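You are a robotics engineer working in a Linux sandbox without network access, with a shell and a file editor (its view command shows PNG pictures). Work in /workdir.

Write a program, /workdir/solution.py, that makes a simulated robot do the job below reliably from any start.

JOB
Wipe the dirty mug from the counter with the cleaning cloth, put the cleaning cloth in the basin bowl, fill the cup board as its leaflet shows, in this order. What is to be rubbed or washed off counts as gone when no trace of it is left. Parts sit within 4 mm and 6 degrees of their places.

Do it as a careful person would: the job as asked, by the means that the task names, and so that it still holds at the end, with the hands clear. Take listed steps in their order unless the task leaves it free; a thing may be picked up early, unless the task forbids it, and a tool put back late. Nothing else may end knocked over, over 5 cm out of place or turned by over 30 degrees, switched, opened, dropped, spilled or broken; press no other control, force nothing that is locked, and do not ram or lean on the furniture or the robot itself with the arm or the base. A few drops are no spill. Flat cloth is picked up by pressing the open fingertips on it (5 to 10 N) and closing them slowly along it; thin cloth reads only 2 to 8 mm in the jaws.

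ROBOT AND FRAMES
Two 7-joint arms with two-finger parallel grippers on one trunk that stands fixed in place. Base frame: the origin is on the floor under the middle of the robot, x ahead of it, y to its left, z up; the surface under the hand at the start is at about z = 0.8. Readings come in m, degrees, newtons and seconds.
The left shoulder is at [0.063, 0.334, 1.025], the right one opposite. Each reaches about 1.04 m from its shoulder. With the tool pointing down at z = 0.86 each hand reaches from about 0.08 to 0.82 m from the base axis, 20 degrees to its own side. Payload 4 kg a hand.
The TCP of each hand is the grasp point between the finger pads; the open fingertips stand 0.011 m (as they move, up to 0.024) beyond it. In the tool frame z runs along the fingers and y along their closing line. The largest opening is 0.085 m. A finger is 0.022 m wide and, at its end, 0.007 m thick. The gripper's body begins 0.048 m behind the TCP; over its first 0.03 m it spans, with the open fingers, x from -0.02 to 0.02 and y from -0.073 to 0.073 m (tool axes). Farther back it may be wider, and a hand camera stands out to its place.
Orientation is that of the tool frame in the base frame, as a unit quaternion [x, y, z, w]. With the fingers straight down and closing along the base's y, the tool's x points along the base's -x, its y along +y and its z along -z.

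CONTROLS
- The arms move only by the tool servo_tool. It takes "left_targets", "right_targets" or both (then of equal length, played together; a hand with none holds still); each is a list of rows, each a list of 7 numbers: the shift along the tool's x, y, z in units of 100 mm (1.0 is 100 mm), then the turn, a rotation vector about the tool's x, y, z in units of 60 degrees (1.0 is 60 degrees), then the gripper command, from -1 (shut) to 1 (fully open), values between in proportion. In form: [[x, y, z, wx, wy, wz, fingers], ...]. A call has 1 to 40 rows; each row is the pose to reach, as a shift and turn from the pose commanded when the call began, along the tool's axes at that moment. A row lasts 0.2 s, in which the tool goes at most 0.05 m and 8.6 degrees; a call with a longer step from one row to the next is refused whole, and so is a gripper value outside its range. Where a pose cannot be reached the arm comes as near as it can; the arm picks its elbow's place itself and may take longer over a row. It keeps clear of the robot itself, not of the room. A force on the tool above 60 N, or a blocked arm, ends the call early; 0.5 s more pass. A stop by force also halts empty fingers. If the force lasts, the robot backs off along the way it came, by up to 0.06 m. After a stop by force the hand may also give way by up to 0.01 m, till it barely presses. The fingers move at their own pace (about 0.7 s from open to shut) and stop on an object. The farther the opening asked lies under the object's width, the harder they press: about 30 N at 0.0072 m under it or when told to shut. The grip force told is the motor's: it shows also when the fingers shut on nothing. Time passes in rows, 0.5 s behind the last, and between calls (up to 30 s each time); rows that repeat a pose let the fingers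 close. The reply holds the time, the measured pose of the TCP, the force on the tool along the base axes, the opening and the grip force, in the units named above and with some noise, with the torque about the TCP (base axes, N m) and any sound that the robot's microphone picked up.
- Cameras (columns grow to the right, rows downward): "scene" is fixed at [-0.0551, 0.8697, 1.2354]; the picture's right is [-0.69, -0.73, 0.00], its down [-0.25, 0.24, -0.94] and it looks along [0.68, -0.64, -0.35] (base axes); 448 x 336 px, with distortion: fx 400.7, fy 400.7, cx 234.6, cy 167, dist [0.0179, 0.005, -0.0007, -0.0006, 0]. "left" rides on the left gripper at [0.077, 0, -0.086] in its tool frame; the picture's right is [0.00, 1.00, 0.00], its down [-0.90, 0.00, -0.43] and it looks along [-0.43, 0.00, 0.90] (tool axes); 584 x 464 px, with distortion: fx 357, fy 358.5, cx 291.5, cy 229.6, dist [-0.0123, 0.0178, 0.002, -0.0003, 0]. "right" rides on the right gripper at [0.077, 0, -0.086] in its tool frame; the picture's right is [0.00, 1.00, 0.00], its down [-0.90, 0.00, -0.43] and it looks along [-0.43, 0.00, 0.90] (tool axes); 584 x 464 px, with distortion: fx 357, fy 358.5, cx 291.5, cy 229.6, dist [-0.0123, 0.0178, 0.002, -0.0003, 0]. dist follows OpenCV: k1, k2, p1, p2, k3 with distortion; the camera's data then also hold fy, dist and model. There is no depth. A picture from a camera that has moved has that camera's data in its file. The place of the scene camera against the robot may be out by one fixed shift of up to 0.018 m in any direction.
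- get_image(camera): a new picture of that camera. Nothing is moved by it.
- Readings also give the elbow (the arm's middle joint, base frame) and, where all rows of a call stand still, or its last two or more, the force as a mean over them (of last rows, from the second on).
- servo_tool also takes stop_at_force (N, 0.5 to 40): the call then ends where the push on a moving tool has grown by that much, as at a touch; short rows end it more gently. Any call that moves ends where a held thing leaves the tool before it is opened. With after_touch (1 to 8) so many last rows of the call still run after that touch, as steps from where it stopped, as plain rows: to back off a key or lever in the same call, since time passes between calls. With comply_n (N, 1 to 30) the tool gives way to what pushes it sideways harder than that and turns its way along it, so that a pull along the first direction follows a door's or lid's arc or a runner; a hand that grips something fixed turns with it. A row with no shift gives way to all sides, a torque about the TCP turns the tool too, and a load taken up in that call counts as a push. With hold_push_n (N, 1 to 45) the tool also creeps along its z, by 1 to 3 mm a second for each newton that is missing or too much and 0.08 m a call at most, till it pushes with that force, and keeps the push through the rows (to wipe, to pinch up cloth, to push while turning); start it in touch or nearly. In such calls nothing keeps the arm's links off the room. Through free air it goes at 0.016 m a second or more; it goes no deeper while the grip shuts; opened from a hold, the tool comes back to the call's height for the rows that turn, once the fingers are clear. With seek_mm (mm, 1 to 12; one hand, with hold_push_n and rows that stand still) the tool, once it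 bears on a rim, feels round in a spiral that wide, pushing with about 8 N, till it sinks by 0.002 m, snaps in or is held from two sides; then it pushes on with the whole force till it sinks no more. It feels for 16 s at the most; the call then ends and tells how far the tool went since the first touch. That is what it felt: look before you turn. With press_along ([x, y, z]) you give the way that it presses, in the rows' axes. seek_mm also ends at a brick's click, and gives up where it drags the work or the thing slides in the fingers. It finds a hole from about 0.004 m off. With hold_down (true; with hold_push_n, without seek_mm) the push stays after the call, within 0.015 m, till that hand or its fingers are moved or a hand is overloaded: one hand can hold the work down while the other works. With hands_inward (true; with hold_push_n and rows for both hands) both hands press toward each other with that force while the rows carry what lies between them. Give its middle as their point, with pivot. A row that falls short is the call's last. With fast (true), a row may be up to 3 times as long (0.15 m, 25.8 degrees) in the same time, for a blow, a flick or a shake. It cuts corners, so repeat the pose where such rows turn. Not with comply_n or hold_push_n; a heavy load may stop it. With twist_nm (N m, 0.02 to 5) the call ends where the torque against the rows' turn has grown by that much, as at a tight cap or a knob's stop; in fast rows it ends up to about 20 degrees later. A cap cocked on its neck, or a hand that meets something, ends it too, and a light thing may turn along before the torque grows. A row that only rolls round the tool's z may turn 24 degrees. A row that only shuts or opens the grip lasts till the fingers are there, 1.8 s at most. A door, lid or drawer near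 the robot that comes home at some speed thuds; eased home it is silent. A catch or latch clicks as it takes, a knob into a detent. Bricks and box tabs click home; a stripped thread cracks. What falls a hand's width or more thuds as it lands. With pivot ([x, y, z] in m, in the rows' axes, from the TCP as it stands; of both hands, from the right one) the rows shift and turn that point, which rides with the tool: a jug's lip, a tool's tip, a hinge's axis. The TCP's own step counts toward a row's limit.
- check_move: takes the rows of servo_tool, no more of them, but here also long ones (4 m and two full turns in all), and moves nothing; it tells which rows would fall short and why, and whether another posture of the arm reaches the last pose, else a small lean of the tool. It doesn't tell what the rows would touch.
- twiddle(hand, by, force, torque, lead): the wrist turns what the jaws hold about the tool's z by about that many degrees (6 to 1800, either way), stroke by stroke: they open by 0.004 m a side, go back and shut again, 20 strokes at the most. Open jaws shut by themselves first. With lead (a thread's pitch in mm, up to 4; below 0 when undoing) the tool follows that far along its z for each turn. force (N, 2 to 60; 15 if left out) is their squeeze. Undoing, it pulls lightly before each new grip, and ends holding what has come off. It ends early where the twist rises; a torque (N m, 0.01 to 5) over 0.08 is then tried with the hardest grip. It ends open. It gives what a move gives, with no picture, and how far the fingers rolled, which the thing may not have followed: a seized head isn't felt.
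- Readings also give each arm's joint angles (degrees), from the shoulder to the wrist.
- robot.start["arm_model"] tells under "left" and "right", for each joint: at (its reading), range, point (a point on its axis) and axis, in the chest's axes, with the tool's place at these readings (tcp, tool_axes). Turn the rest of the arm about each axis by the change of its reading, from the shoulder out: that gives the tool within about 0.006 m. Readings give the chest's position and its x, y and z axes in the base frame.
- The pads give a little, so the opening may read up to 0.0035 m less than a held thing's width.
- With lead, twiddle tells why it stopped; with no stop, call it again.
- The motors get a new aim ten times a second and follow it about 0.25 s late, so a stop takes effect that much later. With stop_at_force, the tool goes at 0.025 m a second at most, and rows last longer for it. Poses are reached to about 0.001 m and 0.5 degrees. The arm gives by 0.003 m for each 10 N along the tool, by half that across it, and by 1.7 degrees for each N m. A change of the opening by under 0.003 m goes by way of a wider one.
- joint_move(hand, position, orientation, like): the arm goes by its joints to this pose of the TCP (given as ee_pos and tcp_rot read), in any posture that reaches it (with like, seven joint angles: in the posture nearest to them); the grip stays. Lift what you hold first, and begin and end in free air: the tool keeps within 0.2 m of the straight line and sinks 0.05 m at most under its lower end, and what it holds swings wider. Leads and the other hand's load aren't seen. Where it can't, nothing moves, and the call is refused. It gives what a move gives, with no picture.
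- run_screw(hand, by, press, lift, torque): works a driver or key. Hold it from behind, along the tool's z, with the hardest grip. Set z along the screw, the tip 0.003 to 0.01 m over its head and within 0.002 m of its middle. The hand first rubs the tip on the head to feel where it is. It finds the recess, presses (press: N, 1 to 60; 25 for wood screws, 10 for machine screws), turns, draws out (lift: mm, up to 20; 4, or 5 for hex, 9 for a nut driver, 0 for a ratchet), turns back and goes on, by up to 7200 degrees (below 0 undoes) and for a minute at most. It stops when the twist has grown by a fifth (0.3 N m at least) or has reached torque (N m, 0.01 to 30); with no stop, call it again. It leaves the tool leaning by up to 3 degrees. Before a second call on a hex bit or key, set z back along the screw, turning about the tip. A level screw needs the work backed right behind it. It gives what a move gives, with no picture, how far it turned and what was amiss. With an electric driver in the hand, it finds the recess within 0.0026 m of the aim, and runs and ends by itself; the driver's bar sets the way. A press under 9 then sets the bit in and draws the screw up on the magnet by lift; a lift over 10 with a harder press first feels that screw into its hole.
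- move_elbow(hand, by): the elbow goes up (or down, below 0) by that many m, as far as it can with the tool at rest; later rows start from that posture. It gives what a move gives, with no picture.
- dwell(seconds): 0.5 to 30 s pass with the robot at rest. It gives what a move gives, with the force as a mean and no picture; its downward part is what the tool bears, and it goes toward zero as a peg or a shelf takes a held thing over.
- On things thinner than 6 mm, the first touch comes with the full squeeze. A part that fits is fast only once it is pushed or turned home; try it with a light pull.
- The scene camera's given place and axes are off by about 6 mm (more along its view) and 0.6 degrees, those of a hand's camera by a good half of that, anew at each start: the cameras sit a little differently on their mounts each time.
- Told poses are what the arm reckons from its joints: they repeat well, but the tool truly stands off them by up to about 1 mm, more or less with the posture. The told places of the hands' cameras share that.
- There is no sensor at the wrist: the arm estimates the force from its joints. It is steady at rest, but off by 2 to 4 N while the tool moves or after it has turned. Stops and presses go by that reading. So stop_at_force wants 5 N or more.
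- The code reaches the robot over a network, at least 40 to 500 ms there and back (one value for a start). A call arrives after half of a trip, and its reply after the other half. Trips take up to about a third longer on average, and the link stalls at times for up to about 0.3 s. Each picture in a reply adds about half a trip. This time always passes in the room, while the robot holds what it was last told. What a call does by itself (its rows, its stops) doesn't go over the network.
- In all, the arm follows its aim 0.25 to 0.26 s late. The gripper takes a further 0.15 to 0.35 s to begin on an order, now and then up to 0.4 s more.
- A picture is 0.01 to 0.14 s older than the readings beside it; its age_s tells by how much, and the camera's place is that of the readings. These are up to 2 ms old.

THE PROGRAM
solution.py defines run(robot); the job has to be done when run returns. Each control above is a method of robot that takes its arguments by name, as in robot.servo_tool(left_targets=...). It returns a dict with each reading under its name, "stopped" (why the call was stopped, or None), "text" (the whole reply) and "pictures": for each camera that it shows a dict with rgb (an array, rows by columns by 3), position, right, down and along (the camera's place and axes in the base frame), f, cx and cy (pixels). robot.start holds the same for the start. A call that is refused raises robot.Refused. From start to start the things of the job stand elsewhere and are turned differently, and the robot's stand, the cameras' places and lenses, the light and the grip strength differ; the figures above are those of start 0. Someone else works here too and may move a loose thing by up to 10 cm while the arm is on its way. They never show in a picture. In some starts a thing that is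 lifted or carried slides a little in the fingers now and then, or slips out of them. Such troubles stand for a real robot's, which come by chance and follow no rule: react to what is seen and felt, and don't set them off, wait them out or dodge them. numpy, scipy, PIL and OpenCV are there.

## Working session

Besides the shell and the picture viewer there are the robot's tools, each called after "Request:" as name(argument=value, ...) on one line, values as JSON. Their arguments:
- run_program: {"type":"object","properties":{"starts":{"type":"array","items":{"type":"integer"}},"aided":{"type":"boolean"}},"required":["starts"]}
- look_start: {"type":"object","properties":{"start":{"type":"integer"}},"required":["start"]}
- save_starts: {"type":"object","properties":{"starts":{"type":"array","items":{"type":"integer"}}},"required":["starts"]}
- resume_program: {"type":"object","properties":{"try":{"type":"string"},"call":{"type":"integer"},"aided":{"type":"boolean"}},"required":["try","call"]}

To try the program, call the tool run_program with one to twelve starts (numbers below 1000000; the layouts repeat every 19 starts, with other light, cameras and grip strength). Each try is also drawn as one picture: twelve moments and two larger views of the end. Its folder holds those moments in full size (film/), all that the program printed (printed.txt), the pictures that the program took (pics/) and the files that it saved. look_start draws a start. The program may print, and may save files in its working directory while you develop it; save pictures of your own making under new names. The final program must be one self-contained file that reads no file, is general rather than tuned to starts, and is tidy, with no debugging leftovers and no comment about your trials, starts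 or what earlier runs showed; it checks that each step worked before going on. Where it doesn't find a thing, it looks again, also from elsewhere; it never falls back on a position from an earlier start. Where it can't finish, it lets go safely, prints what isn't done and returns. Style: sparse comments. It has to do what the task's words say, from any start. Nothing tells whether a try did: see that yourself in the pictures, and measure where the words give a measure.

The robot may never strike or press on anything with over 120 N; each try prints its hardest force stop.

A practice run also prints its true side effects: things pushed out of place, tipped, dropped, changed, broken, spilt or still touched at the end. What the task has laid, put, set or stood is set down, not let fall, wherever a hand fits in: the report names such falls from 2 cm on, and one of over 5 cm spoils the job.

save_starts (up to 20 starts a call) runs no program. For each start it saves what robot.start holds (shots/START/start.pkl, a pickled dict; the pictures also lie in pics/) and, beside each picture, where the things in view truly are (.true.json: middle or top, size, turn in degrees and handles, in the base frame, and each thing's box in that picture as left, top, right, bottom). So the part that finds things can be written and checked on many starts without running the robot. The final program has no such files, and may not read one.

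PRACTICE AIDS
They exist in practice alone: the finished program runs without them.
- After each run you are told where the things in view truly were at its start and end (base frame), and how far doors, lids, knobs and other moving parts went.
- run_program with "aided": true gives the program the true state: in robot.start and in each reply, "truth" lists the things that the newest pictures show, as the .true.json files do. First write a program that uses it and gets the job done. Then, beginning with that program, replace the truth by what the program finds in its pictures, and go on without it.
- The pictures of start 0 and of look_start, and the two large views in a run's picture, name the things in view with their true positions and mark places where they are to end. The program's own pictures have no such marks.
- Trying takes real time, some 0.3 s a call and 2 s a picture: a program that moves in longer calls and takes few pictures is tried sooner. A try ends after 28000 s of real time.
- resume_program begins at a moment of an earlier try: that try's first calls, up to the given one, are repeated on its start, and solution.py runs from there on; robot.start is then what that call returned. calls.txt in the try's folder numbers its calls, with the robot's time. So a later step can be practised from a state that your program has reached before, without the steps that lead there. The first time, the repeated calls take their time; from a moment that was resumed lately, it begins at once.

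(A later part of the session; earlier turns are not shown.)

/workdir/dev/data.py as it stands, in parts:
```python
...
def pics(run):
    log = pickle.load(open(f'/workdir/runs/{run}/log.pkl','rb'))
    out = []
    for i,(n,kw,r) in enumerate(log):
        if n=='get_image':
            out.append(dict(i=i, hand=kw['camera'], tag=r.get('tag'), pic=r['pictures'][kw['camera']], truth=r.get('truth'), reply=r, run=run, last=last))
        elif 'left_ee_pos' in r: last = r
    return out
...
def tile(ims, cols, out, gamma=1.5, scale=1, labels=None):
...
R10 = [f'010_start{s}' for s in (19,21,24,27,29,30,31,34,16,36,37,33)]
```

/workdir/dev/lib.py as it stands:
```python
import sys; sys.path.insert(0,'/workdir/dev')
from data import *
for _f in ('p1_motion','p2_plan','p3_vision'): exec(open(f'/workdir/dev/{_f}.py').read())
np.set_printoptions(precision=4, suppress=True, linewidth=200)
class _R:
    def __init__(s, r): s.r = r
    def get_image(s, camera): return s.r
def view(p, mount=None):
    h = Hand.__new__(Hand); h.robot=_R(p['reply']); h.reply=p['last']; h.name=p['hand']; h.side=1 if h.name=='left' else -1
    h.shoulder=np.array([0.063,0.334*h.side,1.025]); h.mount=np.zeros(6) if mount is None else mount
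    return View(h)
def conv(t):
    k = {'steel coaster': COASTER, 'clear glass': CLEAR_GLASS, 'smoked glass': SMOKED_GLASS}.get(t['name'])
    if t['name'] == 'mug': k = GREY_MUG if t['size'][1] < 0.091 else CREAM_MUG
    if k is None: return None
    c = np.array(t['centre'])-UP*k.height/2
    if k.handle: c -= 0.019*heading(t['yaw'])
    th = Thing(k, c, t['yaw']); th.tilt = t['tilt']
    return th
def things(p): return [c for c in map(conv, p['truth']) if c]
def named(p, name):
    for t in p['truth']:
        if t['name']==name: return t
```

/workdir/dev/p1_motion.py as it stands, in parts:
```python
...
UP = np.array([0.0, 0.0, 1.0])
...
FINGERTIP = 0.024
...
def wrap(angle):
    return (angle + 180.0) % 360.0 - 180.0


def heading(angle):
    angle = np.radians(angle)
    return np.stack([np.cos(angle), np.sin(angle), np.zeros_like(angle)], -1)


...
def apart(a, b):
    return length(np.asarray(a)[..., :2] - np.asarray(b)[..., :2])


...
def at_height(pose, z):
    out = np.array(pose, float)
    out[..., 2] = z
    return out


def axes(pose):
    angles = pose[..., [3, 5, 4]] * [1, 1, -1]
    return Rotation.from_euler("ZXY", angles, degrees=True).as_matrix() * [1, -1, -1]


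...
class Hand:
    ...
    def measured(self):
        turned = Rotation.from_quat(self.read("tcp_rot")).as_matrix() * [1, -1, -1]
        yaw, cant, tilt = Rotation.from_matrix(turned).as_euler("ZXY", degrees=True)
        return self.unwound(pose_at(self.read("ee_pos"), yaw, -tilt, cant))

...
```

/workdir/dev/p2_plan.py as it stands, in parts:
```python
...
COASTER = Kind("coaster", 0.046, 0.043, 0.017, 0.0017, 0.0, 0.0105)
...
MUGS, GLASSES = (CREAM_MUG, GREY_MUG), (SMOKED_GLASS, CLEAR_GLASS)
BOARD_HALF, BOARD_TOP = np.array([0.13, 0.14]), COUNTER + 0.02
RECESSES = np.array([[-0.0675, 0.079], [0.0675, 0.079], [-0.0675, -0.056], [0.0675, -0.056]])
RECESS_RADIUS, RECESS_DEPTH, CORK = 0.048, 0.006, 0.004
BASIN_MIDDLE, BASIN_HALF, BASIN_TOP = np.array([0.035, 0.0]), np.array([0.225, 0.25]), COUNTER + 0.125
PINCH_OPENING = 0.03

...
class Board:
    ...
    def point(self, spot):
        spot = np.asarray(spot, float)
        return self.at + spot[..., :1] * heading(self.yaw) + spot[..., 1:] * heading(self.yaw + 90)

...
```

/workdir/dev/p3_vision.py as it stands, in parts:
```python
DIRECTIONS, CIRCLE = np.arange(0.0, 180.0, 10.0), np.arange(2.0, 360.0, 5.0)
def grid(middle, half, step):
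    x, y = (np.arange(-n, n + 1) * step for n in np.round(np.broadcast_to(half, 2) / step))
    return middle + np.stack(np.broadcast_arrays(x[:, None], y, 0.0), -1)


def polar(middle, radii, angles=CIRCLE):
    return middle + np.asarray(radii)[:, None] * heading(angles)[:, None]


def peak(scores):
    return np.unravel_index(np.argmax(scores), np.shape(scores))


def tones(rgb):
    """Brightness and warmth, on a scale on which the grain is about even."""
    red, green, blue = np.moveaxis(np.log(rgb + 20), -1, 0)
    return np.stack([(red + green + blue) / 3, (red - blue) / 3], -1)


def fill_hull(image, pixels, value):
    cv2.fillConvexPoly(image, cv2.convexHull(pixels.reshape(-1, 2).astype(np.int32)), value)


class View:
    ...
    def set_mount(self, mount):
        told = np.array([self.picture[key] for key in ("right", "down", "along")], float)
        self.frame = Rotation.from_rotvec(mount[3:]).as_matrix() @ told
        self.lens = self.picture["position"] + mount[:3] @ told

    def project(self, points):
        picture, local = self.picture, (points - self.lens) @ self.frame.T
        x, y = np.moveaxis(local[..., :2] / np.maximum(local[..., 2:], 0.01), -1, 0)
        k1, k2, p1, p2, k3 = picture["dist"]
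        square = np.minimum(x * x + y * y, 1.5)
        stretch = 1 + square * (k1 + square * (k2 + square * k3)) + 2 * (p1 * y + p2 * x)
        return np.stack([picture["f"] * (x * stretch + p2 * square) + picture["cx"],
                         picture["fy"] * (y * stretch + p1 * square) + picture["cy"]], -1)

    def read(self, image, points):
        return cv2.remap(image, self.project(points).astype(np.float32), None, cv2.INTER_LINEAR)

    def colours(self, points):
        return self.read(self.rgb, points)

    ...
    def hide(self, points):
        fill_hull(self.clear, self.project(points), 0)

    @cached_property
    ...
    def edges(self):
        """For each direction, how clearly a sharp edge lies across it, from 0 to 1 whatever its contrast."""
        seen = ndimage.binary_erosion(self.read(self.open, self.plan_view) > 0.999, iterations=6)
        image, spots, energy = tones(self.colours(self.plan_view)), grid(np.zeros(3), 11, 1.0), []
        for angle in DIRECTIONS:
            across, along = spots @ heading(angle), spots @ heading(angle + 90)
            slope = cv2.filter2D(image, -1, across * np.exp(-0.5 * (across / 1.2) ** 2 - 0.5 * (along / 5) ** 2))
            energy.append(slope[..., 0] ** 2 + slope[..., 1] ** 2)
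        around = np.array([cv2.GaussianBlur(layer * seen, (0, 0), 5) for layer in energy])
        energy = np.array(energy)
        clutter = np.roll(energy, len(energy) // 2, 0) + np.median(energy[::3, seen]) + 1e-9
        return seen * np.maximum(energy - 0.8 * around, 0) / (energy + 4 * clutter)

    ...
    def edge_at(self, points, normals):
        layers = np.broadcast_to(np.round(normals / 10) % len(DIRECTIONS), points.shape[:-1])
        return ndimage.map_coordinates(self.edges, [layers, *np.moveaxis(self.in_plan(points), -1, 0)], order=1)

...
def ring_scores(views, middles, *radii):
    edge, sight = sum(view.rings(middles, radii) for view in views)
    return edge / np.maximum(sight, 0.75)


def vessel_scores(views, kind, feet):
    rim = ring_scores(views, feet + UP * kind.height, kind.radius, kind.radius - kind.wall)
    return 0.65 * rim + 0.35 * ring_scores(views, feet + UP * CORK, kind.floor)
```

View /tmp/a.png

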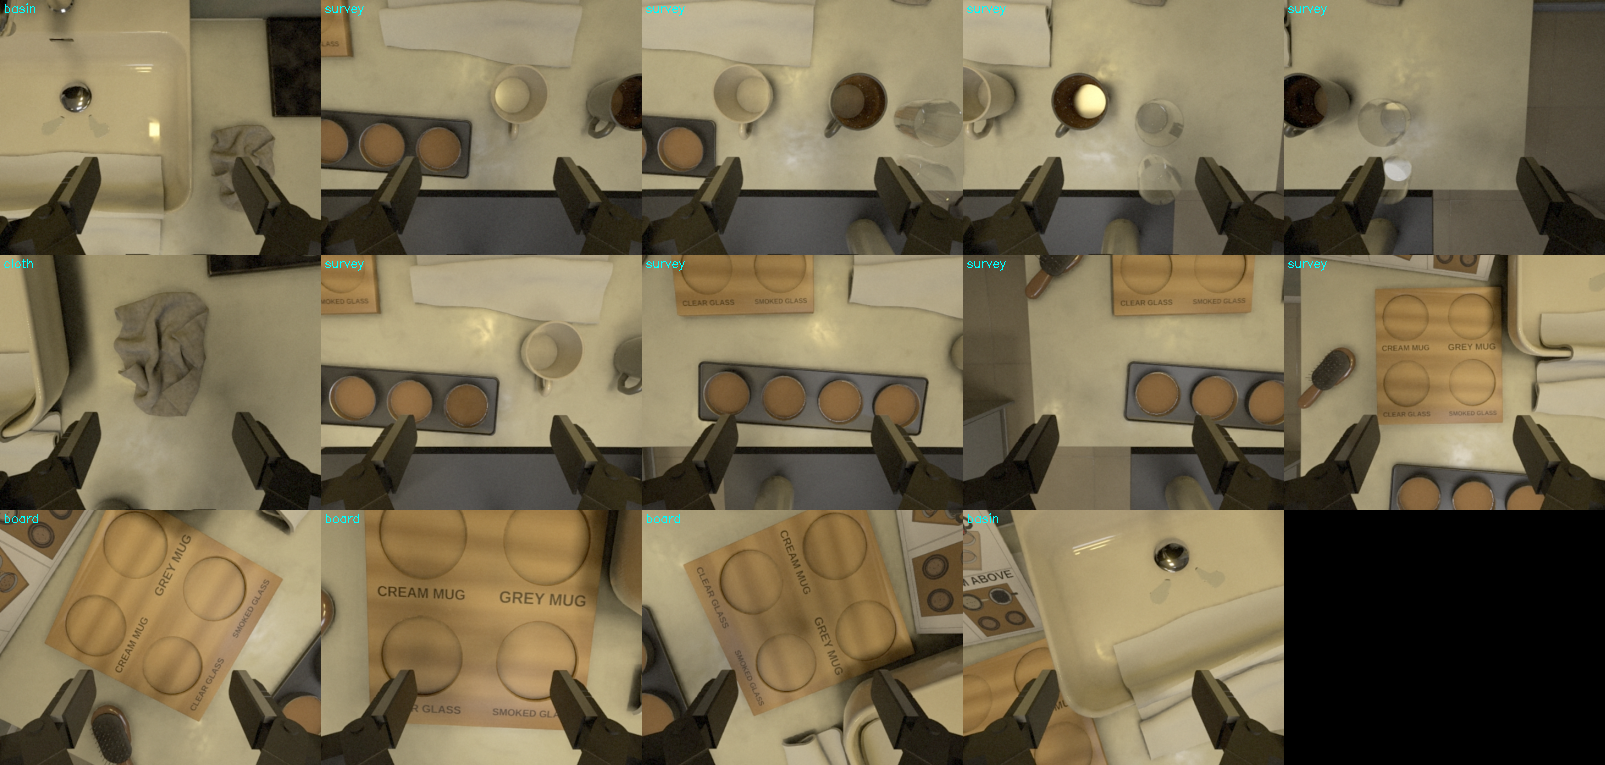

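```bash
cd /workdir && cat >> dev/p3_vision.py <<'E'


def find_bowl(view, near, within):
    """The middle of the basin's floor, from the round plug in it."""
    spots = grid(near + PLUG, within, 0.001)
    scores = ring_scores([view], spots, PLUG_RADIUS)
    return spots[peak(scores)] - PLUG, scores.max()


def board_outline():
    """Points on the edges of the board and its recesses, with the directions across these edges."""
    spots = [middle + RECESS_RADIUS * heading(CIRCLE[::2])[:, :2] for middle in RECESSES]
    normals = [CIRCLE[::2]] * len(RECESSES)
    for angle in (0.0, 90.0, 180.0, 270.0):
        spots.append((heading(angle) + np.linspace(-0.9, 0.9, 36)[:, None] * heading(angle + 90))[:, :2] * BOARD_HALF)
        normals.append(np.full(36, angle))
    return np.vstack(spots), np.hstack(normals)


def board_edges(view, board, within):
    """The clearest edge near each point of the outline, and how clear it is."""
    spots, normals = board_outline()
    offsets = np.linspace(-within, within, 41)
    points = polar(board.point(spots)[:, None], offsets, normals + board.yaw)
    edges = view.edge_at(points, normals[:, None] + board.yaw) * (1 - 0.5 * (offsets / within) ** 2)
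    return points[np.arange(len(points)), edges.argmax(1)], edges.max(1)


def fit_board(views, board, mount, calibrate=False):
    """The board's pose that fits the views best and, if asked for, the camera's true seat on the hand."""
    spots, normals = board_outline()
    slack = np.array([0.003] * 3 + [0.006] * 3)

    def unpack(values):
        return Board(np.array([*values[:2], BOARD_TOP]), values[2]), values[3:] * slack if calibrate else mount

    def errors(values):
        guess, seat = unpack(values)
        out = [values[3:]]
        for view, (rays, weights) in zip(views, sightings):
            view.set_mount(seat)
            rays = rays @ view.frame
            hits = view.lens + rays * (BOARD_TOP - view.lens[2]) / rays[:, 2:]
            off = ((hits - guess.point(spots)) * heading(normals + guess.yaw)).sum(1)
            out.append(weights * np.arcsinh(off / 0.0005))
        return np.hstack(out)

    values = np.array([*board.at[:2], board.yaw, *(mount / slack if calibrate else [])])
    for within in (0.01 if calibrate else 0.005, 0.003, 0.002):
        sightings = []
        for view in views:
            points, clarity = board_edges(view, unpack(values)[0], within)
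            sightings.append(((points - view.lens) @ view.frame.T, clarity * (clarity > 0.3)))
        values = least_squares(errors, values, x_scale="jac", loss="cauchy").x
        errors(values)
    return unpack(values)


def find_board(view, near, within):
    """The recesses make a square; the board's edges tell which way round it lies."""
    step, spots = 0.002, grid(near, within + 0.1, 0.002)
    rings = ndimage.maximum_filter(ring_scores([view], spots, RECESS_RADIUS), 2)
    square, yaws = RECESSES - RECESSES.mean(0), np.arange(0.0, 90.0)
    scores = np.array([sum(ndimage.shift(rings, -corner[:2] / step, order=0)
                           for corner in Board(np.zeros(3), yaw).point(square)) for yaw in yaws]) / 4
    turn, *spot = peak(scores)
    boards = [Board(Board(spots[tuple(spot)], yaw).point(-RECESSES.mean(0)), wrap(yaw))
              for yaw in yaws[turn] + np.arange(0, 360, 90)]
    board = max(boards, key=lambda board: board_edges(view, board, 0.003)[1].mean())
    return fit_board([view], board, view.mount)[0], scores.max(), sorted(board_edges(view, b, 0.003)[1].mean() for b in boards)
E
sed -i 's/^PINCH_OPENING = 0.03/PLUG, PLUG_RADIUS = np.array([0.045, 0.0, 0.011]), 0.03\nPINCH_OPENING = 0.03/' dev/p2_plan.py
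sed -i 's/        self.lens = self.picture\["position"\] + mount\[:3\] @ told/        self.mount, self.lens = mount, self.picture["position"] + mount[:3] @ told/' dev/p3_vision.py
cat > /tmp/t4.py <<'E'
exec(open('/workdir/dev/lib.py').read())
import time, json
M={}; ims=[]
for run in R10:
    P=pics(run); t0=time.time()
    p=[p for p in P if p['tag']=='survey'][-1]; b=named(p,'cup board'); bowl=np.array(named(P[0],'basin bowl')['top'])
    v=view(p); B,s,alt=find_board(v,at_height(v.lens,BOARD_TOP),0.15)
    V=[view(p) for p in P if p['tag']=='board']
    C,m=fit_board(V+[v],B,np.zeros(6),True); M[run]=m.tolist()
    each=[((fit_board([w],C,m)[0].at-C.at)[:2]*1000).round(1) for w in V+[v]]
    print(run[9:],f'{time.time()-t0:.0f}s {s:.2f}',np.round(alt[-2:],2),((B.at-b['centre'])[:2]*1000).round(1),'cal',((C.at-b['centre'])[:2]*1000).round(1),round(wrap(C.yaw-b['yaw']),1),(m[:3]*1000).round(1),np.degrees(m[3:]).round(2),'spread',np.abs(each).max())
    o=''
    for w in (view(P[0]),view(P[-1],m)):
        spots=grid(np.array([0.92,0,0.839]),0.2,0.001)
        rs=np.arange(0.028,0.036,0.001); S=[ring_scores([w],spots,r) for r in rs]; k=np.argmax([x.max() for x in S]); S=S[k]
        e=spots[peak(S)]-PLUG-bowl
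        o+=f'   plug r{rs[k]:.3f} {S.max():.2f} next {S[apart(spots,spots[peak(S)])>0.03].max():.2f} {(e[:2]*1000).round(1)}'
    print(o)
    uv=grid(np.zeros(3),(0.14,0.13),0.001); ims.append(V[0].colours(C.point(np.stack([uv[...,1],-uv[...,0]],-1))))
json.dump(M,open('/tmp/mounts.json','w')); tile(ims,6,'/tmp/a.png',scale=0.8)
E
python3 /tmp/t4.py
```

```text
19 3s 0.64 [0.48 0.53] [-0.7 -1. ] cal [0.3 0.7] 0.1 [-0.1 -0.6 -5.9] [-0.54  0.6   1.38] spread 2.4
   plug r0.030 0.55 next 0.28 [-8. -1.]   plug r0.030 0.56 next 0.21 [-4.  6.]
21 3s 0.54 [0.51 0.58] [-1.6  3.6] cal [1.8 1.6] 0.9 [ 2.2 -2.6  2.6] [-0.56  0.1   0.77] spread 2.2
   plug r0.030 0.55 next 0.28 [-11.   3.]   plug r0.030 0.56 next 0.26 [-3.  4.]
24 2s 0.54 [0.5  0.57] [-4.7 -3.1] cal [ 0.8 -0.2] 0.1 [-2.5 -2.7 -1.4] [-1.03  0.29  0.8 ] spread 3.8
   plug r0.030 0.55 next 0.27 [-12.  -8.]   plug r0.030 0.53 next 0.24 [-2.  2.]
27 2s 0.58 [0.55 0.64] [4.1 1.3] cal [-0.5 -0.2] -0.1 [0.4 4.8 2.3] [ 0.18 -0.24 -0.06] spread 1.3
   plug r0.030 0.58 next 0.23 [-8. -1.]   plug r0.029 0.55 next 0.21 [-14.   2.]
29 2s 0.65 [0.52 0.63] [1.9 0.4] cal [ 0.3 -0.6] 0.1 [-1.9  3.3 -3.3] [-0.36 -1.    0.03] spread 2.7
   plug r0.030 0.57 next 0.27 [-7. -4.]   plug r0.029 0.53 next 0.23 [-11.  -2.]
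30 2s 0.67 [0.55 0.65] [-2.5 -0.5] cal [ 0.1 -1. ] 0.3 [ 1.9  0.1 -2.1] [-0.94  0.2   1.48] spread 2.7
   plug r0.030 0.61 next 0.28 [-6.  2.]   plug r0.030 0.57 next 0.23 [-4.  1.]
31 2s 0.59 [0.56 0.65] [9.3 0.8] cal [1.6 0.5] -0.1 [-0.1  7.7  1.9] [ 0.5  -0.02  0.11] spread 2.8
   plug r0.029 0.60 next 0.25 [-10. -11.]   plug r0.029 0.55 next 0.22 [-13.   5.]
34 3s 0.58 [0.52 0.59] [ 4.1 -3.4] cal [-0.4 -0.1] 0.3 [-3.8  3.7 -2.5] [ 0.49 -0.02  0.82] spread 2.4
   plug r0.030 0.59 next 0.28 [-11.   0.]   plug r0.029 0.52 next 0.23 [-12.   5.]
16 3s 0.61 [0.56 0.63] [ 0.8 -1. ] cal [ 0.4 -1. ] 0.0 [-1.5  1.3 -0.7] [-0.22 -0.45  0.59] spread 1.0
   plug r0.030 0.60 next 0.26 [-6. -3.]   plug r0.030 0.55 next 0.25 [-10.   0.]
36 3s 0.67 [0.5  0.59] [5.1 0.1] cal [ 1.  -0.3] 0.9 [ 1.3  2.6 -3.8] [0.52 0.1  1.42] spread 2.4
   plug r0.029 0.54 next 0.30 [-13.  -4.]   plug r0.029 0.53 next 0.22 [-10.   4.]
37 3s 0.64 [0.54 0.65] [-0.7 -0.9] cal [-0.4  0.8] 1.0 [-1.2  0.  -4.6] [-0.02  0.    1.39] spread 0.8
   plug r0.029 0.52 next 0.25 [ -4. -11.]   plug r0.030 0.53 next 0.21 [-7.  5.]
33 3s 0.52 [0.53 0.57] [1.6 3. ] cal [-0.3  1.1] -0.2 [ 0.1 -0.5  4.9] [ 0.39 -0.07 -0.13] spread 1.1
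   plug r0.029 0.59 next 0.24 [-9. -4.]   plug r0.030 0.57 next 0.21 [-14.   4.]
```

View /tmp/a.png

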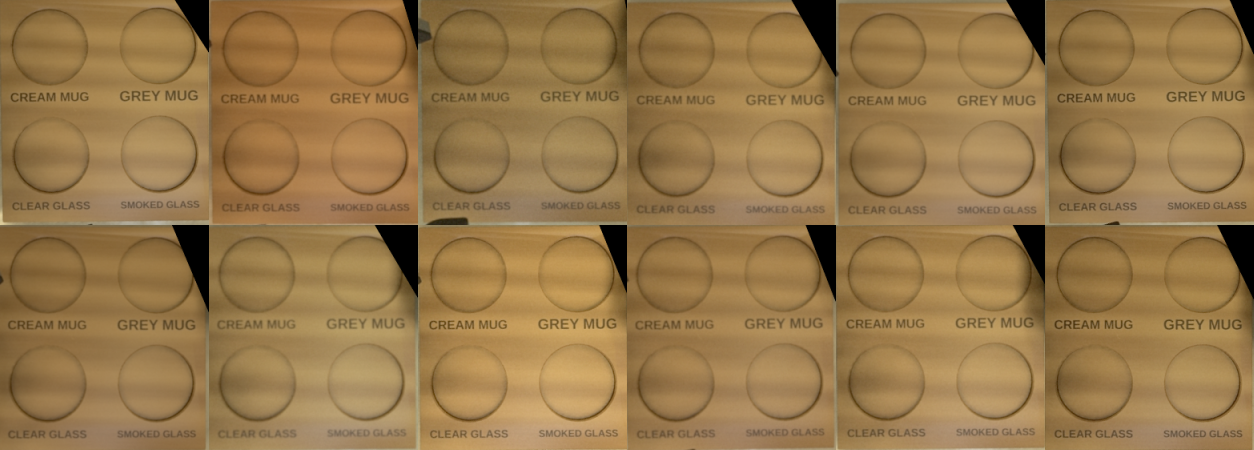

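```bash
cd /workdir && cat > /tmp/t5.py <<'E'
exec(open('/workdir/dev/lib.py').read())
spots,normals=board_outline(); RES=[]
for run in R10[:6]:
    P=pics(run); Q=[p for p in P if p['tag']=='survey'][-1:]+[p for p in P if p['tag']=='board']
    b=named(Q[0],'cup board'); T=Board(np.array([*b['centre'][:2],BOARD_TOP]),b['yaw'])
    for p in Q:
        v=view(p); B,s,_=find_board(v,T.at,0.03)
        C,m=fit_board([v],B,np.zeros(6),True)
        pts,cl=board_edges(v,C,0.003); off=((pts-C.point(spots))*heading(normals+C.yaw)).sum(1); RES.append(np.where(cl>0.3,off,np.nan))
        h=v.hand.measured(); rel=axes(h).T@np.array([v.picture[k] for k in('right','down','along')]).T
        print(run[9:],'yaw',round(h[3]),'age',v.picture.get('age_s'),((B.at-T.at)[:2]*1000).round(1),round(wrap(B.yaw-T.yaw),2),'mad',round(1000*np.nanmedian(abs(RES[-1])),2),'cam in tool',Rotation.from_matrix(rel).as_euler('ZXY',degrees=True).round(2),((v.picture['position']-h[:3])@axes(h)*1000).round(1))
R=np.nanmedian(RES,0).reshape(8,36)*1000
a=np.radians(CIRCLE[::2])
for r in R[:4]: print('recess dr,du,dv',np.linalg.lstsq(np.c_[a*0+1,np.cos(a),np.sin(a)],np.nan_to_num(r),rcond=None)[0].round(2))
print('sides',np.nanmean(R[4:],1).round(2))
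E
python3 /tmp/t5.py 2>&1 | grep -v Warn
```

```text
Traceback (most recent call last):
  File "/tmp/t5.py", line 10, in <module>
    h=v.hand.measured(); rel=axes(h).T@np.array([v.picture[k] for k in('right','down','along')]).T
      ^^^^^^
AttributeError: 'View' object has no attribute 'hand'
```

```bash
cd /workdir && sed -i 's/    return View(h)/    v = View(h); v.hand = h; return v/' dev/lib.py && python3 /tmp/t5.py 2>&1 | grep -v Warn
```

```text
19 yaw 0 age 0.034 [-0.7 -1. ] -0.6 mad 0.9 cam in tool [ 89.85 -25.54  -0.08] [ 77.1  -0.7 -85.6]
19 yaw -58 age 0.023 [-1.1  2.2] -0.72 mad 1.05 cam in tool [ 89.88 -25.52  -0.  ] [ 76.6  -0.6 -85.4]
19 yaw 7 age 0.026 [10.2 12.1] -90.2 mad 0.9 cam in tool [ 89.94 -25.43  -0.06] [ 77.2  -0.2 -85.6]
19 yaw 72 age 0.035 [ 1.4 -0.9] -0.89 mad 1.05 cam in tool [ 89.92 -25.52  -0.1 ] [ 77.4   0.3 -85.7]
21 yaw 0 age 0.036 [-1.5  3.6] 0.3 mad 0.45 cam in tool [ 89.95 -25.54  -0.12] [ 76.7  -0.2 -85.4]
21 yaw -71 age 0.038 [2.9 5.5] 0.15 mad 0.45 cam in tool [ 89.9  -25.58  -0.03] [ 76.5  -0.6 -85.1]
21 yaw -5 age 0.019 [-2.1  4.5] 0.81 mad 0.3 cam in tool [ 90.21 -25.44  -0.01] [ 77.2  -0.3 -84.9]
21 yaw 60 age 0.021 [-0.1  0.4] 0.2 mad 0.3 cam in tool [ 90.08 -25.38  -0.04] [ 76.9   0.6 -85.3]
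24 yaw 0 age 0.044 [-4.7 -3.1] -0.18 mad 1.35 cam in tool [ 89.99 -25.52   0.08] [ 76.7   0.  -85.1]
24 yaw -68 age 0.034 [-3.3  2.9] -0.15 mad 1.2 cam in tool [ 89.96 -25.39   0.12] [ 76.9  -0.6 -84.8]
24 yaw -3 age 0.044 [-3.3 -2.5] -0.17 mad 1.05 cam in tool [ 89.93 -25.59   0.03] [ 76.7   0.6 -84.8]
24 yaw 62 age 0.037 [ 1.3 -5.9] -0.15 mad 1.05 cam in tool [ 90.   -25.51  -0.02] [ 76.1   1.  -85.3]
27 yaw 0 age 0.029 [4.  1.4] -0.04 mad 0.3 cam in tool [ 89.9  -25.51  -0.17] [ 76.2   0.4 -85.6]
27 yaw -55 age 0.028 [ 2.9 -3.2] -0.01 mad 0.6 cam in tool [ 89.9  -25.55  -0.08] [ 77.    0.5 -85.3]
27 yaw 9 age 0.029 [3.2 1.1] -0.03 mad 0.15 cam in tool [ 89.88 -25.52  -0.15] [ 76.5   0.5 -85.3]
27 yaw 74 age 0.051 [0.3 4.4] -0.1 mad 0.6 cam in tool [ 89.95 -25.47  -0.01] [ 76.2  -0.1 -85.6]
29 yaw 0 age 0.054 [1.9 0.4] 0.08 mad 0.6 cam in tool [ 90.14 -25.42   0.01] [ 75.9  -0.1 -85.8]
29 yaw -64 age 0.057 [ 1.3 -2.8] 0.25 mad 1.05 cam in tool [ 90.07 -25.59  -0.07] [ 77.1   0.9 -85.6]
29 yaw 1 age 0.049 [ 2.9 -1.5] -0.04 mad 1.65 cam in tool [ 90.07 -25.47  -0.11] [ 75.7   0.4 -85.7]
29 yaw 66 age 0.048 [1.4 1.4] -0.22 mad 1.28 cam in tool [ 90.09 -25.43  -0.06] [ 76.2  -0.4 -85.9]
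30 yaw 0 age 0.033 [-2.4 -0.5] -0.44 mad 1.8 cam in tool [ 89.96 -25.42   0.14] [ 75.9   0.1 -85.8]
30 yaw -56 age 0.047 [-0.2  1.4] -0.33 mad 1.2 cam in tool [ 90.01 -25.36   0.08] [ 76.8   0.3 -86. ]
30 yaw 9 age 0.05 [-1.2  0.2] -0.45 mad 0.98 cam in tool [ 90.05 -25.45   0.08] [ 76.2   0.5 -85.8]
30 yaw 74 age 0.03 [-1.  -2.6] -0.49 mad 1.8 cam in tool [ 90.05 -25.59  -0.01] [ 75.9  -0.1 -85.7]
recess dr,du,dv [-0.19  0.12 -0.7 ]
recess dr,du,dv [-0.12 -0.11 -0.88]
recess dr,du,dv [-0.17  0.06 -0.8 ]
recess dr,du,dv [ 0.07  0.01 -0.71]
sides [-0.26 -0.91  0.03  0.88]
```

```bash
cd /workdir && python3 - <<'E'
s=open('dev/p3_vision.py').read()
s=s.replace("out.append(weights * np.arcsinh(off / 0.0005))","out.append(weights * off / 0.0003)").replace('x_scale="jac", loss="cauchy"','loss="soft_l1"')
s=s.replace('''    board = max(boards, key=lambda board: board_edges(view, board, 0.003)[1].mean())
    return fit_board([view], board, view.mount)[0], scores.max(), sorted(board_edges(view, b, 0.003)[1].mean() for b in boards)
''','''    labels = RECESSES[:, None] + np.linspace([-0.045, LABEL], [0.045, LABEL], 60)
    lettering = [np.abs(np.diff(tones(view.colours(board.point(labels))), axis=1)).mean() for board in boards]
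    return fit_board([view], boards[np.argmax(lettering)], view.mount)[0], scores.max(), sorted(100*np.array(lettering))
''').replace("the board's edges tell which way round it lies","the labels tell which way round it lies")
open('dev/p3_vision.py','w').write(s)
s=open('dev/p2_plan.py').read()
s=s.replace("RECESS_RADIUS, RECESS_DEPTH, CORK = 0.048, 0.006, 0.004","RECESS_RADIUS, RECESS_DEPTH, CORK, LABEL = 0.048, 0.006, 0.004, -0.0625")
open('dev/p2_plan.py','w').write(s)
E
python3 /tmp/t5.py 2>&1 | grep -v Warn | cut -c1-60 | tail -13; python3 /tmp/t4.py
```

```text
29 yaw 0 age 0.054 [1.8 0.5] 0.12 mad 1.35 cam in tool [ 90.
29 yaw -64 age 0.057 [ 1.5 -2.3] 0.07 mad 1.35 cam in tool [
29 yaw 1 age 0.049 [ 3.  -1.8] 0.02 mad 1.2 cam in tool [ 90
29 yaw 66 age 0.048 [0.7 1.1] -0.05 mad 1.5 cam in tool [ 90
30 yaw 0 age 0.033 [-2.5 -0.5] -0.41 mad 1.5 cam in tool [ 8
30 yaw -56 age 0.047 [-0.4  1.4] -0.32 mad 1.35 cam in tool 
30 yaw 9 age 0.05 [-1.2 -0. ] -0.45 mad 1.2 cam in tool [ 90
30 yaw 74 age 0.03 [-1.2 -2.7] -0.42 mad 1.5 cam in tool [ 9
recess dr,du,dv [-0.25  0.26 -1.12]
recess dr,du,dv [-0.16 -0.05 -1.1 ]
recess dr,du,dv [-0.17  0.16 -0.95]
recess dr,du,dv [-0.07 -0.   -0.75]
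sides [-0.02 -0.91 -0.03  1.29]
19 3s 0.64 [ 1.   10.05] [-1.2 -1.2] cal [0.4 0.6] 0.0 [-0.3 -0.8 -6. ] [-0.47  0.52  1.07] spread 2.3
   plug r0.030 0.55 next 0.28 [-8. -1.]   plug r0.030 0.54 next 0.21 [-5.  5.]
21 2s 0.54 [1.02 6.13] [-1.6  3.2] cal [1.8 1.6] 0.9 [ 2.2 -2.5  2.6] [-0.55  0.08  0.79] spread 2.2
   plug r0.030 0.55 next 0.28 [-11.   3.]   plug r0.030 0.55 next 0.26 [-3.  4.]
24 2s 0.54 [1.58 6.23] [-4.6 -3.1] cal [ 0.7 -0.2] 0.1 [-2.8 -3.2 -1.7] [-0.82  0.2   0.68] spread 3.4
   plug r0.030 0.55 next 0.27 [-12.  -8.]   plug r0.029 0.53 next 0.23 [-4.  3.]
27 2s 0.58 [1.19 5.7 ] [4.  1.2] cal [-0.5 -0.2] -0.1 [0.4 4.8 2.3] [ 0.21 -0.23 -0.15] spread 1.3
   plug r0.030 0.58 next 0.23 [-8. -1.]   plug r0.029 0.55 next 0.21 [-14.   2.]
29 3s 0.65 [0.92 6.81] [1.8 0.5] cal [ 0.3 -0.6] 0.0 [-1.9  3.3 -3.4] [-0.34 -0.97 -0.08] spread 2.6
   plug r0.030 0.57 next 0.27 [-7. -4.]   plug r0.029 0.53 next 0.22 [-11.  -2.]
30 3s 0.67 [ 1.43 13.8 ] [-2.5 -0.5] cal [ 0.1 -1. ] 0.2 [ 1.6  0.2 -2.3] [-0.9   0.15  1.19] spread 2.7
   plug r0.030 0.61 next 0.28 [-6.  2.]   plug r0.030 0.56 next 0.23 [-5.  1.]
31 3s 0.59 [0.82 6.7 ] [9.3 0.7] cal [1.6 0.6] -0.3 [-0.2  7.7  1.8] [ 0.45 -0.02 -0.12] spread 2.8
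   plug r0.029 0.60 next 0.25 [-10. -11.]   plug r0.029 0.55 next 0.23 [-13.   4.]
34 3s 0.58 [1.2  4.65] [ 4.1 -3.4] cal [-0.4 -0.1] 0.3 [-3.8  3.7 -2.6] [ 0.45 -0.06  1.15] spread 2.4
   plug r0.030 0.59 next 0.28 [-11.   0.]   plug r0.029 0.52 next 0.23 [-11.   5.]
16 2s 0.61 [ 1.59 11.63] [ 0.8 -0.9] cal [ 0.4 -1.1] 0.2 [-1.4  1.4 -0.7] [-0.23 -0.47  0.88] spread 1.0
   plug r0.030 0.60 next 0.26 [-6. -3.]   plug r0.030 0.56 next 0.25 [-9.  0.]
36 3s 0.67 [1.07 5.65] [5.1 0.2] cal [ 1.  -0.2] 0.9 [ 1.3  2.7 -3.9] [0.48 0.11 1.29] spread 2.3
   plug r0.029 0.54 next 0.30 [-13.  -4.]   plug r0.029 0.53 next 0.23 [-10.   4.]
37 2s 0.64 [1.31 9.38] [-0.8 -0.9] cal [-0.4  0.8] 1.5 [-1.2  0.5 -4.6] [-0.13 -0.17  2.75] spread 0.8
   plug r0.029 0.52 next 0.25 [ -4. -11.]   plug r0.030 0.54 next 0.20 [-4.  6.]
33 2s 0.52 [ 1.41 14.32] [1.3 2.6] cal [-0.3  1.1] -0.3 [ 0.1 -0.5  4.9] [ 0.39 -0.08 -0.04] spread 1.1
   plug r0.029 0.59 next 0.24 [-9. -4.]   plug r0.030 0.56 next 0.21 [-13.   4.]
```

```bash
cd /workdir && python3 - <<'E'
s=open('dev/p3_vision.py').read()
a=s.index('def fill_hull'); b=s.index('    def project(self')
s=s[:a]+'''def seat(picture, mount):
    """The true place and axes of a camera that sits on its hand a little otherwise than it is told to."""
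    told = np.array([picture[key] for key in ("right", "down", "along")], float)
    return picture["position"] + mount[:3] @ told, Rotation.from_rotvec(mount[3:]).as_matrix() @ told


def take_view(hand):
    pose, half = hand.measured(), hand.gap / 2
    tip = FINGERTIP - 7 * half ** 2
    finger = [(half - 0.004, tip + 0.002), (half + 0.012, tip + 0.002),
              (half - 0.004, tip - 0.06), (half + 0.036, tip - 0.06)]
    knuckle = [(half + 0.03, tip - 0.04), (0.08, -0.06), (0.01, -0.06), (half, tip - 0.04)]
    parts = np.array([[[x, side * y, z] for y, z in part for x in (-0.014, 0.014)]
                      for part in (finger, knuckle) for side in (1, -1)])
    picture = hand.robot.get_image(camera=hand.name)["pictures"][hand.name]
    return View(picture, hand.mount, pose[:3] + parts @ axes(pose).T)


class View:
    """A hand camera's picture, to be read at points of the room."""

    def __init__(self, picture, mount, fingers):
        self.picture, self.mount, self.fingers = picture, mount, fingers
        self.lens, self.frame = seat(picture, mount)
        self.rgb = np.asarray(picture["rgb"], np.float32)
        self.clear = np.ones(self.rgb.shape[:2], np.float32)
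        for part in fingers:
            self.hide(part)
        self.past_fingers = self.clear.copy()

'''+s[b:]
s=s.replace('''        fill_hull(self.clear, self.project(points), 0)
''','''        cv2.fillConvexPoly(self.clear, cv2.convexHull(self.project(points).reshape(-1, 2).astype(np.int32)), 0)
''').replace("self.read(self.open,","self.read(self.past_fingers,")
a=s.index('def fit_board'); b=s.index('def find_board')
s=s[:a]+'''def fit_board(views, board, within, calibrate=False):
    """The board's pose that fits the views best and, if asked for, how the camera sits on the hand."""
    spots, normals = board_outline()
    slack = np.array([0.003] * 3 + [0.005] * 3)
    sightings = [board_edges(view, board, within) for view in views]

    def unpack(values):
        mount = values[3:] * slack if calibrate else views[0].mount
        return Board(np.array([*values[:2], BOARD_TOP]), values[2]), mount

    def errors(values):
        guess, mount = unpack(values)
        out = [values[3:]]
        for view, (points, clarity) in zip(views, sightings):
            lens, frame = seat(view.picture, mount)
            rays = (points - view.lens) @ view.frame.T @ frame
            hits = lens + rays * (BOARD_TOP - lens[2]) / rays[:, 2:]
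            off = ((hits - guess.point(spots)) * heading(normals + guess.yaw)).sum(1)
            out.append(clarity * (clarity > 0.3) * off / 0.0003)
        return np.hstack(out)

    start = [*board.at[:2], board.yaw, *(views[0].mount / slack if calibrate else [])]
    return unpack(least_squares(errors, start, loss="soft_l1").x)


def calibrate_on_board(views, board):
    for within in (0.011, 0.004, 0.002):
        board, mount = fit_board(views, board, within, calibrate=True)
        views = [View(view.picture, mount, view.fingers) for view in views]
    return board, mount


'''+s[b:]
s=s.replace('''    return fit_board([view], boards[np.argmax(lettering)], view.mount)[0], scores.max(), sorted(100*np.array(lettering))
''','''    board = boards[np.argmax(lettering)]
    for reach in (0.005, 0.002):
        board = fit_board([view], board, reach)[0]
    return board, scores.max()
''')
open('dev/p3_vision.py','w').write(s)
E
sed -i 's/v = View(h)/v = take_view(h)/' dev/lib.py
sed -i 's/np.array(\[0.045, 0.0, 0.011\])/np.array([0.04, 0.0, 0.003])/' dev/p2_plan.py
cat > /tmp/t4.py <<'E'
exec(open('/workdir/dev/lib.py').read())
import time, json
M={}; RES=[]; spots,normals=board_outline()
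for run in R10:
    P=pics(run); t0=time.time()
    p=[p for p in P if p['tag']=='survey'][-1]; b=named(p,'cup board'); bowl=np.array(named(P[0],'basin bowl')['top'])
    v=view(p); B,s=find_board(v,at_height(v.lens,BOARD_TOP),0.15)
    Q=[q for q in P if q['tag']=='board']+[p]
    C,m=calibrate_on_board([view(q) for q in Q],B); M[run]=m.tolist()
    V=[view(q,m) for q in Q]
    each=[((fit_board([w],C,0.003)[0].at-C.at)[:2]*1000).round(1) for w in V]
    for w in V:
        pts,cl=board_edges(w,C,0.003); off=((pts-C.point(spots))*heading(normals+C.yaw)).sum(1); RES.append(np.where(cl>0.3,off,np.nan))
    o=''
    for w in (view(P[0]),view(P[-1],m)):
        e,sc=find_bowl(w,np.array([0.87,0,0.828]),0.2); o+=f' plug {sc:.2f} {((e-bowl)[:2]*1000).round(1)}'
    print(run[9:],f'{time.time()-t0:.0f}s {s:.2f}','cal',((C.at-b['centre'])[:2]*1000).round(1),round(wrap(C.yaw-b['yaw']),1),(m[:3]*1000).round(1),np.degrees(m[3:]).round(2),'spread',np.abs(each).max(),o)
json.dump(M,open('/tmp/mounts.json','w'))
R=np.nanmedian(RES,0).reshape(8,36)*1000
a=np.radians(CIRCLE[::2])
for r in R[:4]: print('recess dr,du,dv',np.linalg.lstsq(np.c_[a*0+1,np.cos(a),np.sin(a)],np.nan_to_num(r),rcond=None)[0].round(2))
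print('sides',np.nanmean(R[4:],1).round(2))
E
python3 /tmp/t4.py 2>&1 | grep -v Warn
```

```text
19 10s 0.64 cal [0.2 0.8] -0.1 [-0.3  0.1 -6. ] [-0.27  0.22  0.37] spread 0.1  plug 0.57 [0. 3.] plug 0.56 [-1. -1.]
21 10s 0.54 cal [1.8 1.6] 0.5 [ 2.1 -2.1  2.8] [-0.23  0.11  0.16] spread 0.2  plug 0.54 [-3.  5.] plug 0.55 [2. 0.]
24 11s 0.54 cal [ 0.9 -0.4] 0.4 [-1.4 -1.7 -1.1] [-0.51  0.17  0.53] spread 0.2  plug 0.58 [-4. -5.] plug 0.55 [ 1. -1.]
27 10s 0.58 cal [-0.5 -0.2] -0.0 [-0.   3.9  2.1] [ 0.04 -0.14 -0.02] spread 0.1  plug 0.53 [-1.  3.] plug 0.56 [-2. -2.]
29 9s 0.65 cal [ 0.2 -0.6] 0.1 [-2.9  3.8 -3.4] [-0.3  -0.6   0.02] spread 0.1  plug 0.55 [2. 1.] plug 0.55 [-1. -3.]
30 9s 0.67 cal [ 0.1 -1. ] 0.1 [ 2.1  0.7 -1.9] [-0.47  0.18  0.44] spread 0.1  plug 0.55 [2. 7.] plug 0.54 [-2. -3.]
31 11s 0.59 cal [1.7 0.5] 0.1 [-0.1  6.2  1.7] [ 0.16 -0.02  0.22] spread 0.1  plug 0.59 [-2. -7.] plug 0.55 [ 1. -1.]
34 11s 0.58 cal [-0.3 -0.1] 0.5 [-3.2  3.  -2.7] [ 0.19 -0.06  0.56] spread 0.1  plug 0.56 [-3.  4.] plug 0.52 [-1. -2.]
16 10s 0.61 cal [ 0.4 -1. ] 0.4 [-1.5  1.7 -0.7] [-0.18 -0.26  0.48] spread 0.1  plug 0.61 [3. 0.] plug 0.56 [-1. -3.]
36 10s 0.67 cal [ 1.  -0.2] 0.8 [ 1.2  1.8 -3.9] [0.27 0.08 0.55] spread 0.2  plug 0.56 [-5. -1.] plug 0.54 [ 0. -3.]
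37 11s 0.64 cal [-0.4  0.8] 0.5 [-1.   0.2 -4.7] [-0.03  0.03  0.38] spread 0.2  plug 0.53 [ 3. -7.] plug 0.57 [-1. -1.]
33 11s 0.52 cal [-0.3  1.1] 0.3 [-0.2 -0.7  4.8] [ 0.18 -0.1   0.31] spread 0.1  plug 0.59 [-1.  0.] plug 0.54 [-1.  0.]
recess dr,du,dv [-0.13  0.07  0.18]
recess dr,du,dv [-0.05 -0.05  0.06]
recess dr,du,dv [ 0.02  0.07 -0.11]
recess dr,du,dv [ 0.31  0.07 -0.02]
sides [-0.14 -0.16  0.01  0.03]
```

```bash
cd /workdir && cat > /tmp/t1.py <<'E'
exec(open('/workdir/dev/lib.py').read().replace("for _f in ('p1_motion','p2_plan','p3_vision'): exec(open(f'/workdir/dev/{_f}.py').read())",
 "for _f in ('p1_motion','p2_plan','p3_vision'): exec(open(f'/workdir/dev/{_f}.py').read().replace('+ np.median(energy','+ float(sys.argv[1])*np.median(energy').replace('np.maximum(sight, 0.75)','(sight + 0.2)'))"))
for run in R10:
    P=[p for p in pics(run) if p['tag']=='survey']
    V=[view(p) for p in P]
    T=[t for p in P for t in things(p)]
    b=named(P[-1],'cup board'); B=Board(np.array([*b['centre'][:2],BOARD_TOP]),b['yaw'])
    for v in V: v.edges; v.hide(B.point((BOARD_HALF+0.005)*[[1,1],[1,-1],[-1,1],[-1,-1]]))
    out=[]
    for kinds,n,W in (((COASTER,),4,V[4:]),(MUGS,2,V[:4]),(GLASSES,2,V[:4])):
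        pts=grid(np.array([0.47,0,0.803 if n==4 else 0.8]),(0.28,0.72),0.001)
        A=np.array([vessel_scores(W,kind,pts) for kind in kinds]); S=A.max(0); o=''; kind=kinds[0]
        for k in range(n+1):
            i=peak(S); t=min(T,key=lambda t:apart(t.at,pts[i]))
            o+=f" {S[i]:.2f}{t.kind.name[:2] if apart(t.at,pts[i])<0.012 else '--'}"
            if n==2 and k<2:
                w=min(W,key=lambda w:apart(w.lens,pts[i])); top=pts[i]+UP*kind.height
                inner=np.median(w.colours(polar(top,np.linspace(0.005,kind.radius-0.004,10))).sum(-1)); outer=np.percentile(w.colours(polar(top,kind.radius+np.array([0.004,0.008]))).sum(-1),65)
                o+=f"({A[0][i]-A[1][i]:+.2f},{inner/outer:.2f})"
            S[apart(pts,pts[i])<0.06]=0
            if k<n:
                for v in V: v.hide(np.array([polar(pts[i]+UP*h,[kind.radius+0.008]) for h in (0,kind.height)]))
        out.append(o)
    print(run[9:],' |'.join(out))
E
python3 /tmp/t1.py 1 > /tmp/o1 & python3 /tmp/t1.py 2.5 > /tmp/o2; wait; cut -d'|' -f3 /tmp/o1; cat /tmp/o2
```

```text
 0.45sm(+0.24,0.68) 0.42cl(-0.19,0.91) 0.23--
 0.41sm(+0.23,0.72) 0.34cl(-0.09,0.87) 0.33--
 0.38sm(+0.04,0.82) 0.26cl(-0.10,0.94) 0.25--
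 0.46sm(+0.19,0.81) 0.35cl(+0.03,0.90) 0.23--
 0.42cl(-0.16,0.95) 0.40sm(+0.19,0.77) 0.22--
 0.40sm(+0.20,0.67) 0.32cl(+0.03,0.79) 0.22--
 0.34sm(+0.09,0.72) 0.28cl(-0.12,0.91) 0.21--
 0.40sm(+0.22,0.68) 0.31--(-0.14,1.20) 0.31cl
 0.46sm(+0.31,0.71) 0.35cl(-0.05,0.90) 0.26--
 0.49sm(+0.28,0.69) 0.33--(+0.09,0.61) 0.32cl
 0.48sm(+0.23,0.70) 0.42cl(-0.21,1.03) 0.23--
 0.41sm(+0.21,0.75) 0.31cl(-0.11,0.86) 0.20--
19  0.50co 0.48co 0.48co 0.44co 0.24cr | 0.49gr(-0.10,0.37) 0.48cr(+0.13,0.64) 0.25sm | 0.45sm(+0.23,0.68) 0.41cl(-0.18,0.91) 0.23--
21  0.48co 0.46co 0.44co 0.43co 0.26-- | 0.44gr(+0.08,0.12) 0.44cr(+0.18,0.43) 0.30sm | 0.39sm(+0.22,0.72) 0.33--(-0.12,0.61) 0.31cl
24  0.49co 0.48co 0.47co 0.47co 0.34-- | 0.40cr(-0.11,0.99) 0.34gr(-0.08,0.12) 0.24-- | 0.36sm(+0.04,0.82) 0.25--(-0.08,0.59) 0.23cl
27  0.48co 0.48co 0.47co 0.42co 0.24cr | 0.49cr(+0.13,0.46) 0.46gr(-0.02,0.12) 0.23-- | 0.45sm(+0.19,0.81) 0.32cl(+0.02,0.90) 0.23--
29  0.48co 0.47co 0.46co 0.46co 0.23gr | 0.39gr(+0.04,0.07) 0.35cr(+0.14,0.46) 0.28sm | 0.39sm(+0.19,0.77) 0.39cl(-0.15,0.95) 0.22--
30  0.50co 0.49co 0.47co 0.44co 0.29-- | 0.51gr(+0.09,0.15) 0.45cr(+0.11,0.48) 0.29sm | 0.39sm(+0.20,0.67) 0.29cl(+0.03,0.79) 0.22--
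31  0.50co 0.49co 0.48co 0.46co 0.27gr | 0.42cr(-0.09,0.59) 0.33gr(-0.02,0.10) 0.24-- | 0.33sm(+0.08,0.72) 0.26cl(-0.12,0.91) 0.21--
34  0.50co 0.49co 0.48co 0.46co 0.28-- | 0.49gr(+0.11,0.12) 0.47cr(+0.07,0.62) 0.26sm | 0.39sm(+0.21,0.68) 0.31--(-0.14,1.20) 0.29cl
16  0.51co 0.51co 0.49co 0.48co 0.23sm | 0.54cr(+0.20,0.67) 0.48gr(-0.27,0.13) 0.28sm | 0.45sm(+0.30,0.71) 0.32cl(-0.05,0.90) 0.26--
36  0.52co 0.49co 0.46co 0.43co 0.25-- | 0.45cr(+0.11,0.50) 0.41gr(-0.18,0.12) 0.28-- | 0.47sm(+0.28,0.69) 0.33--(+0.09,0.61) 0.29cl
37  0.52co 0.50co 0.47co 0.44co 0.25cr | 0.49gr(-0.08,0.34) 0.44cr(-0.12,0.85) 0.25sm | 0.47sm(+0.23,0.70) 0.40cl(-0.20,1.03) 0.23--
33  0.50co 0.49co 0.45co 0.43co 0.28-- | 0.43gr(-0.12,0.10) 0.38cr(+0.17,0.45) 0.22sm | 0.40sm(+0.21,0.75) 0.30cl(-0.10,0.86) 0.20--
```

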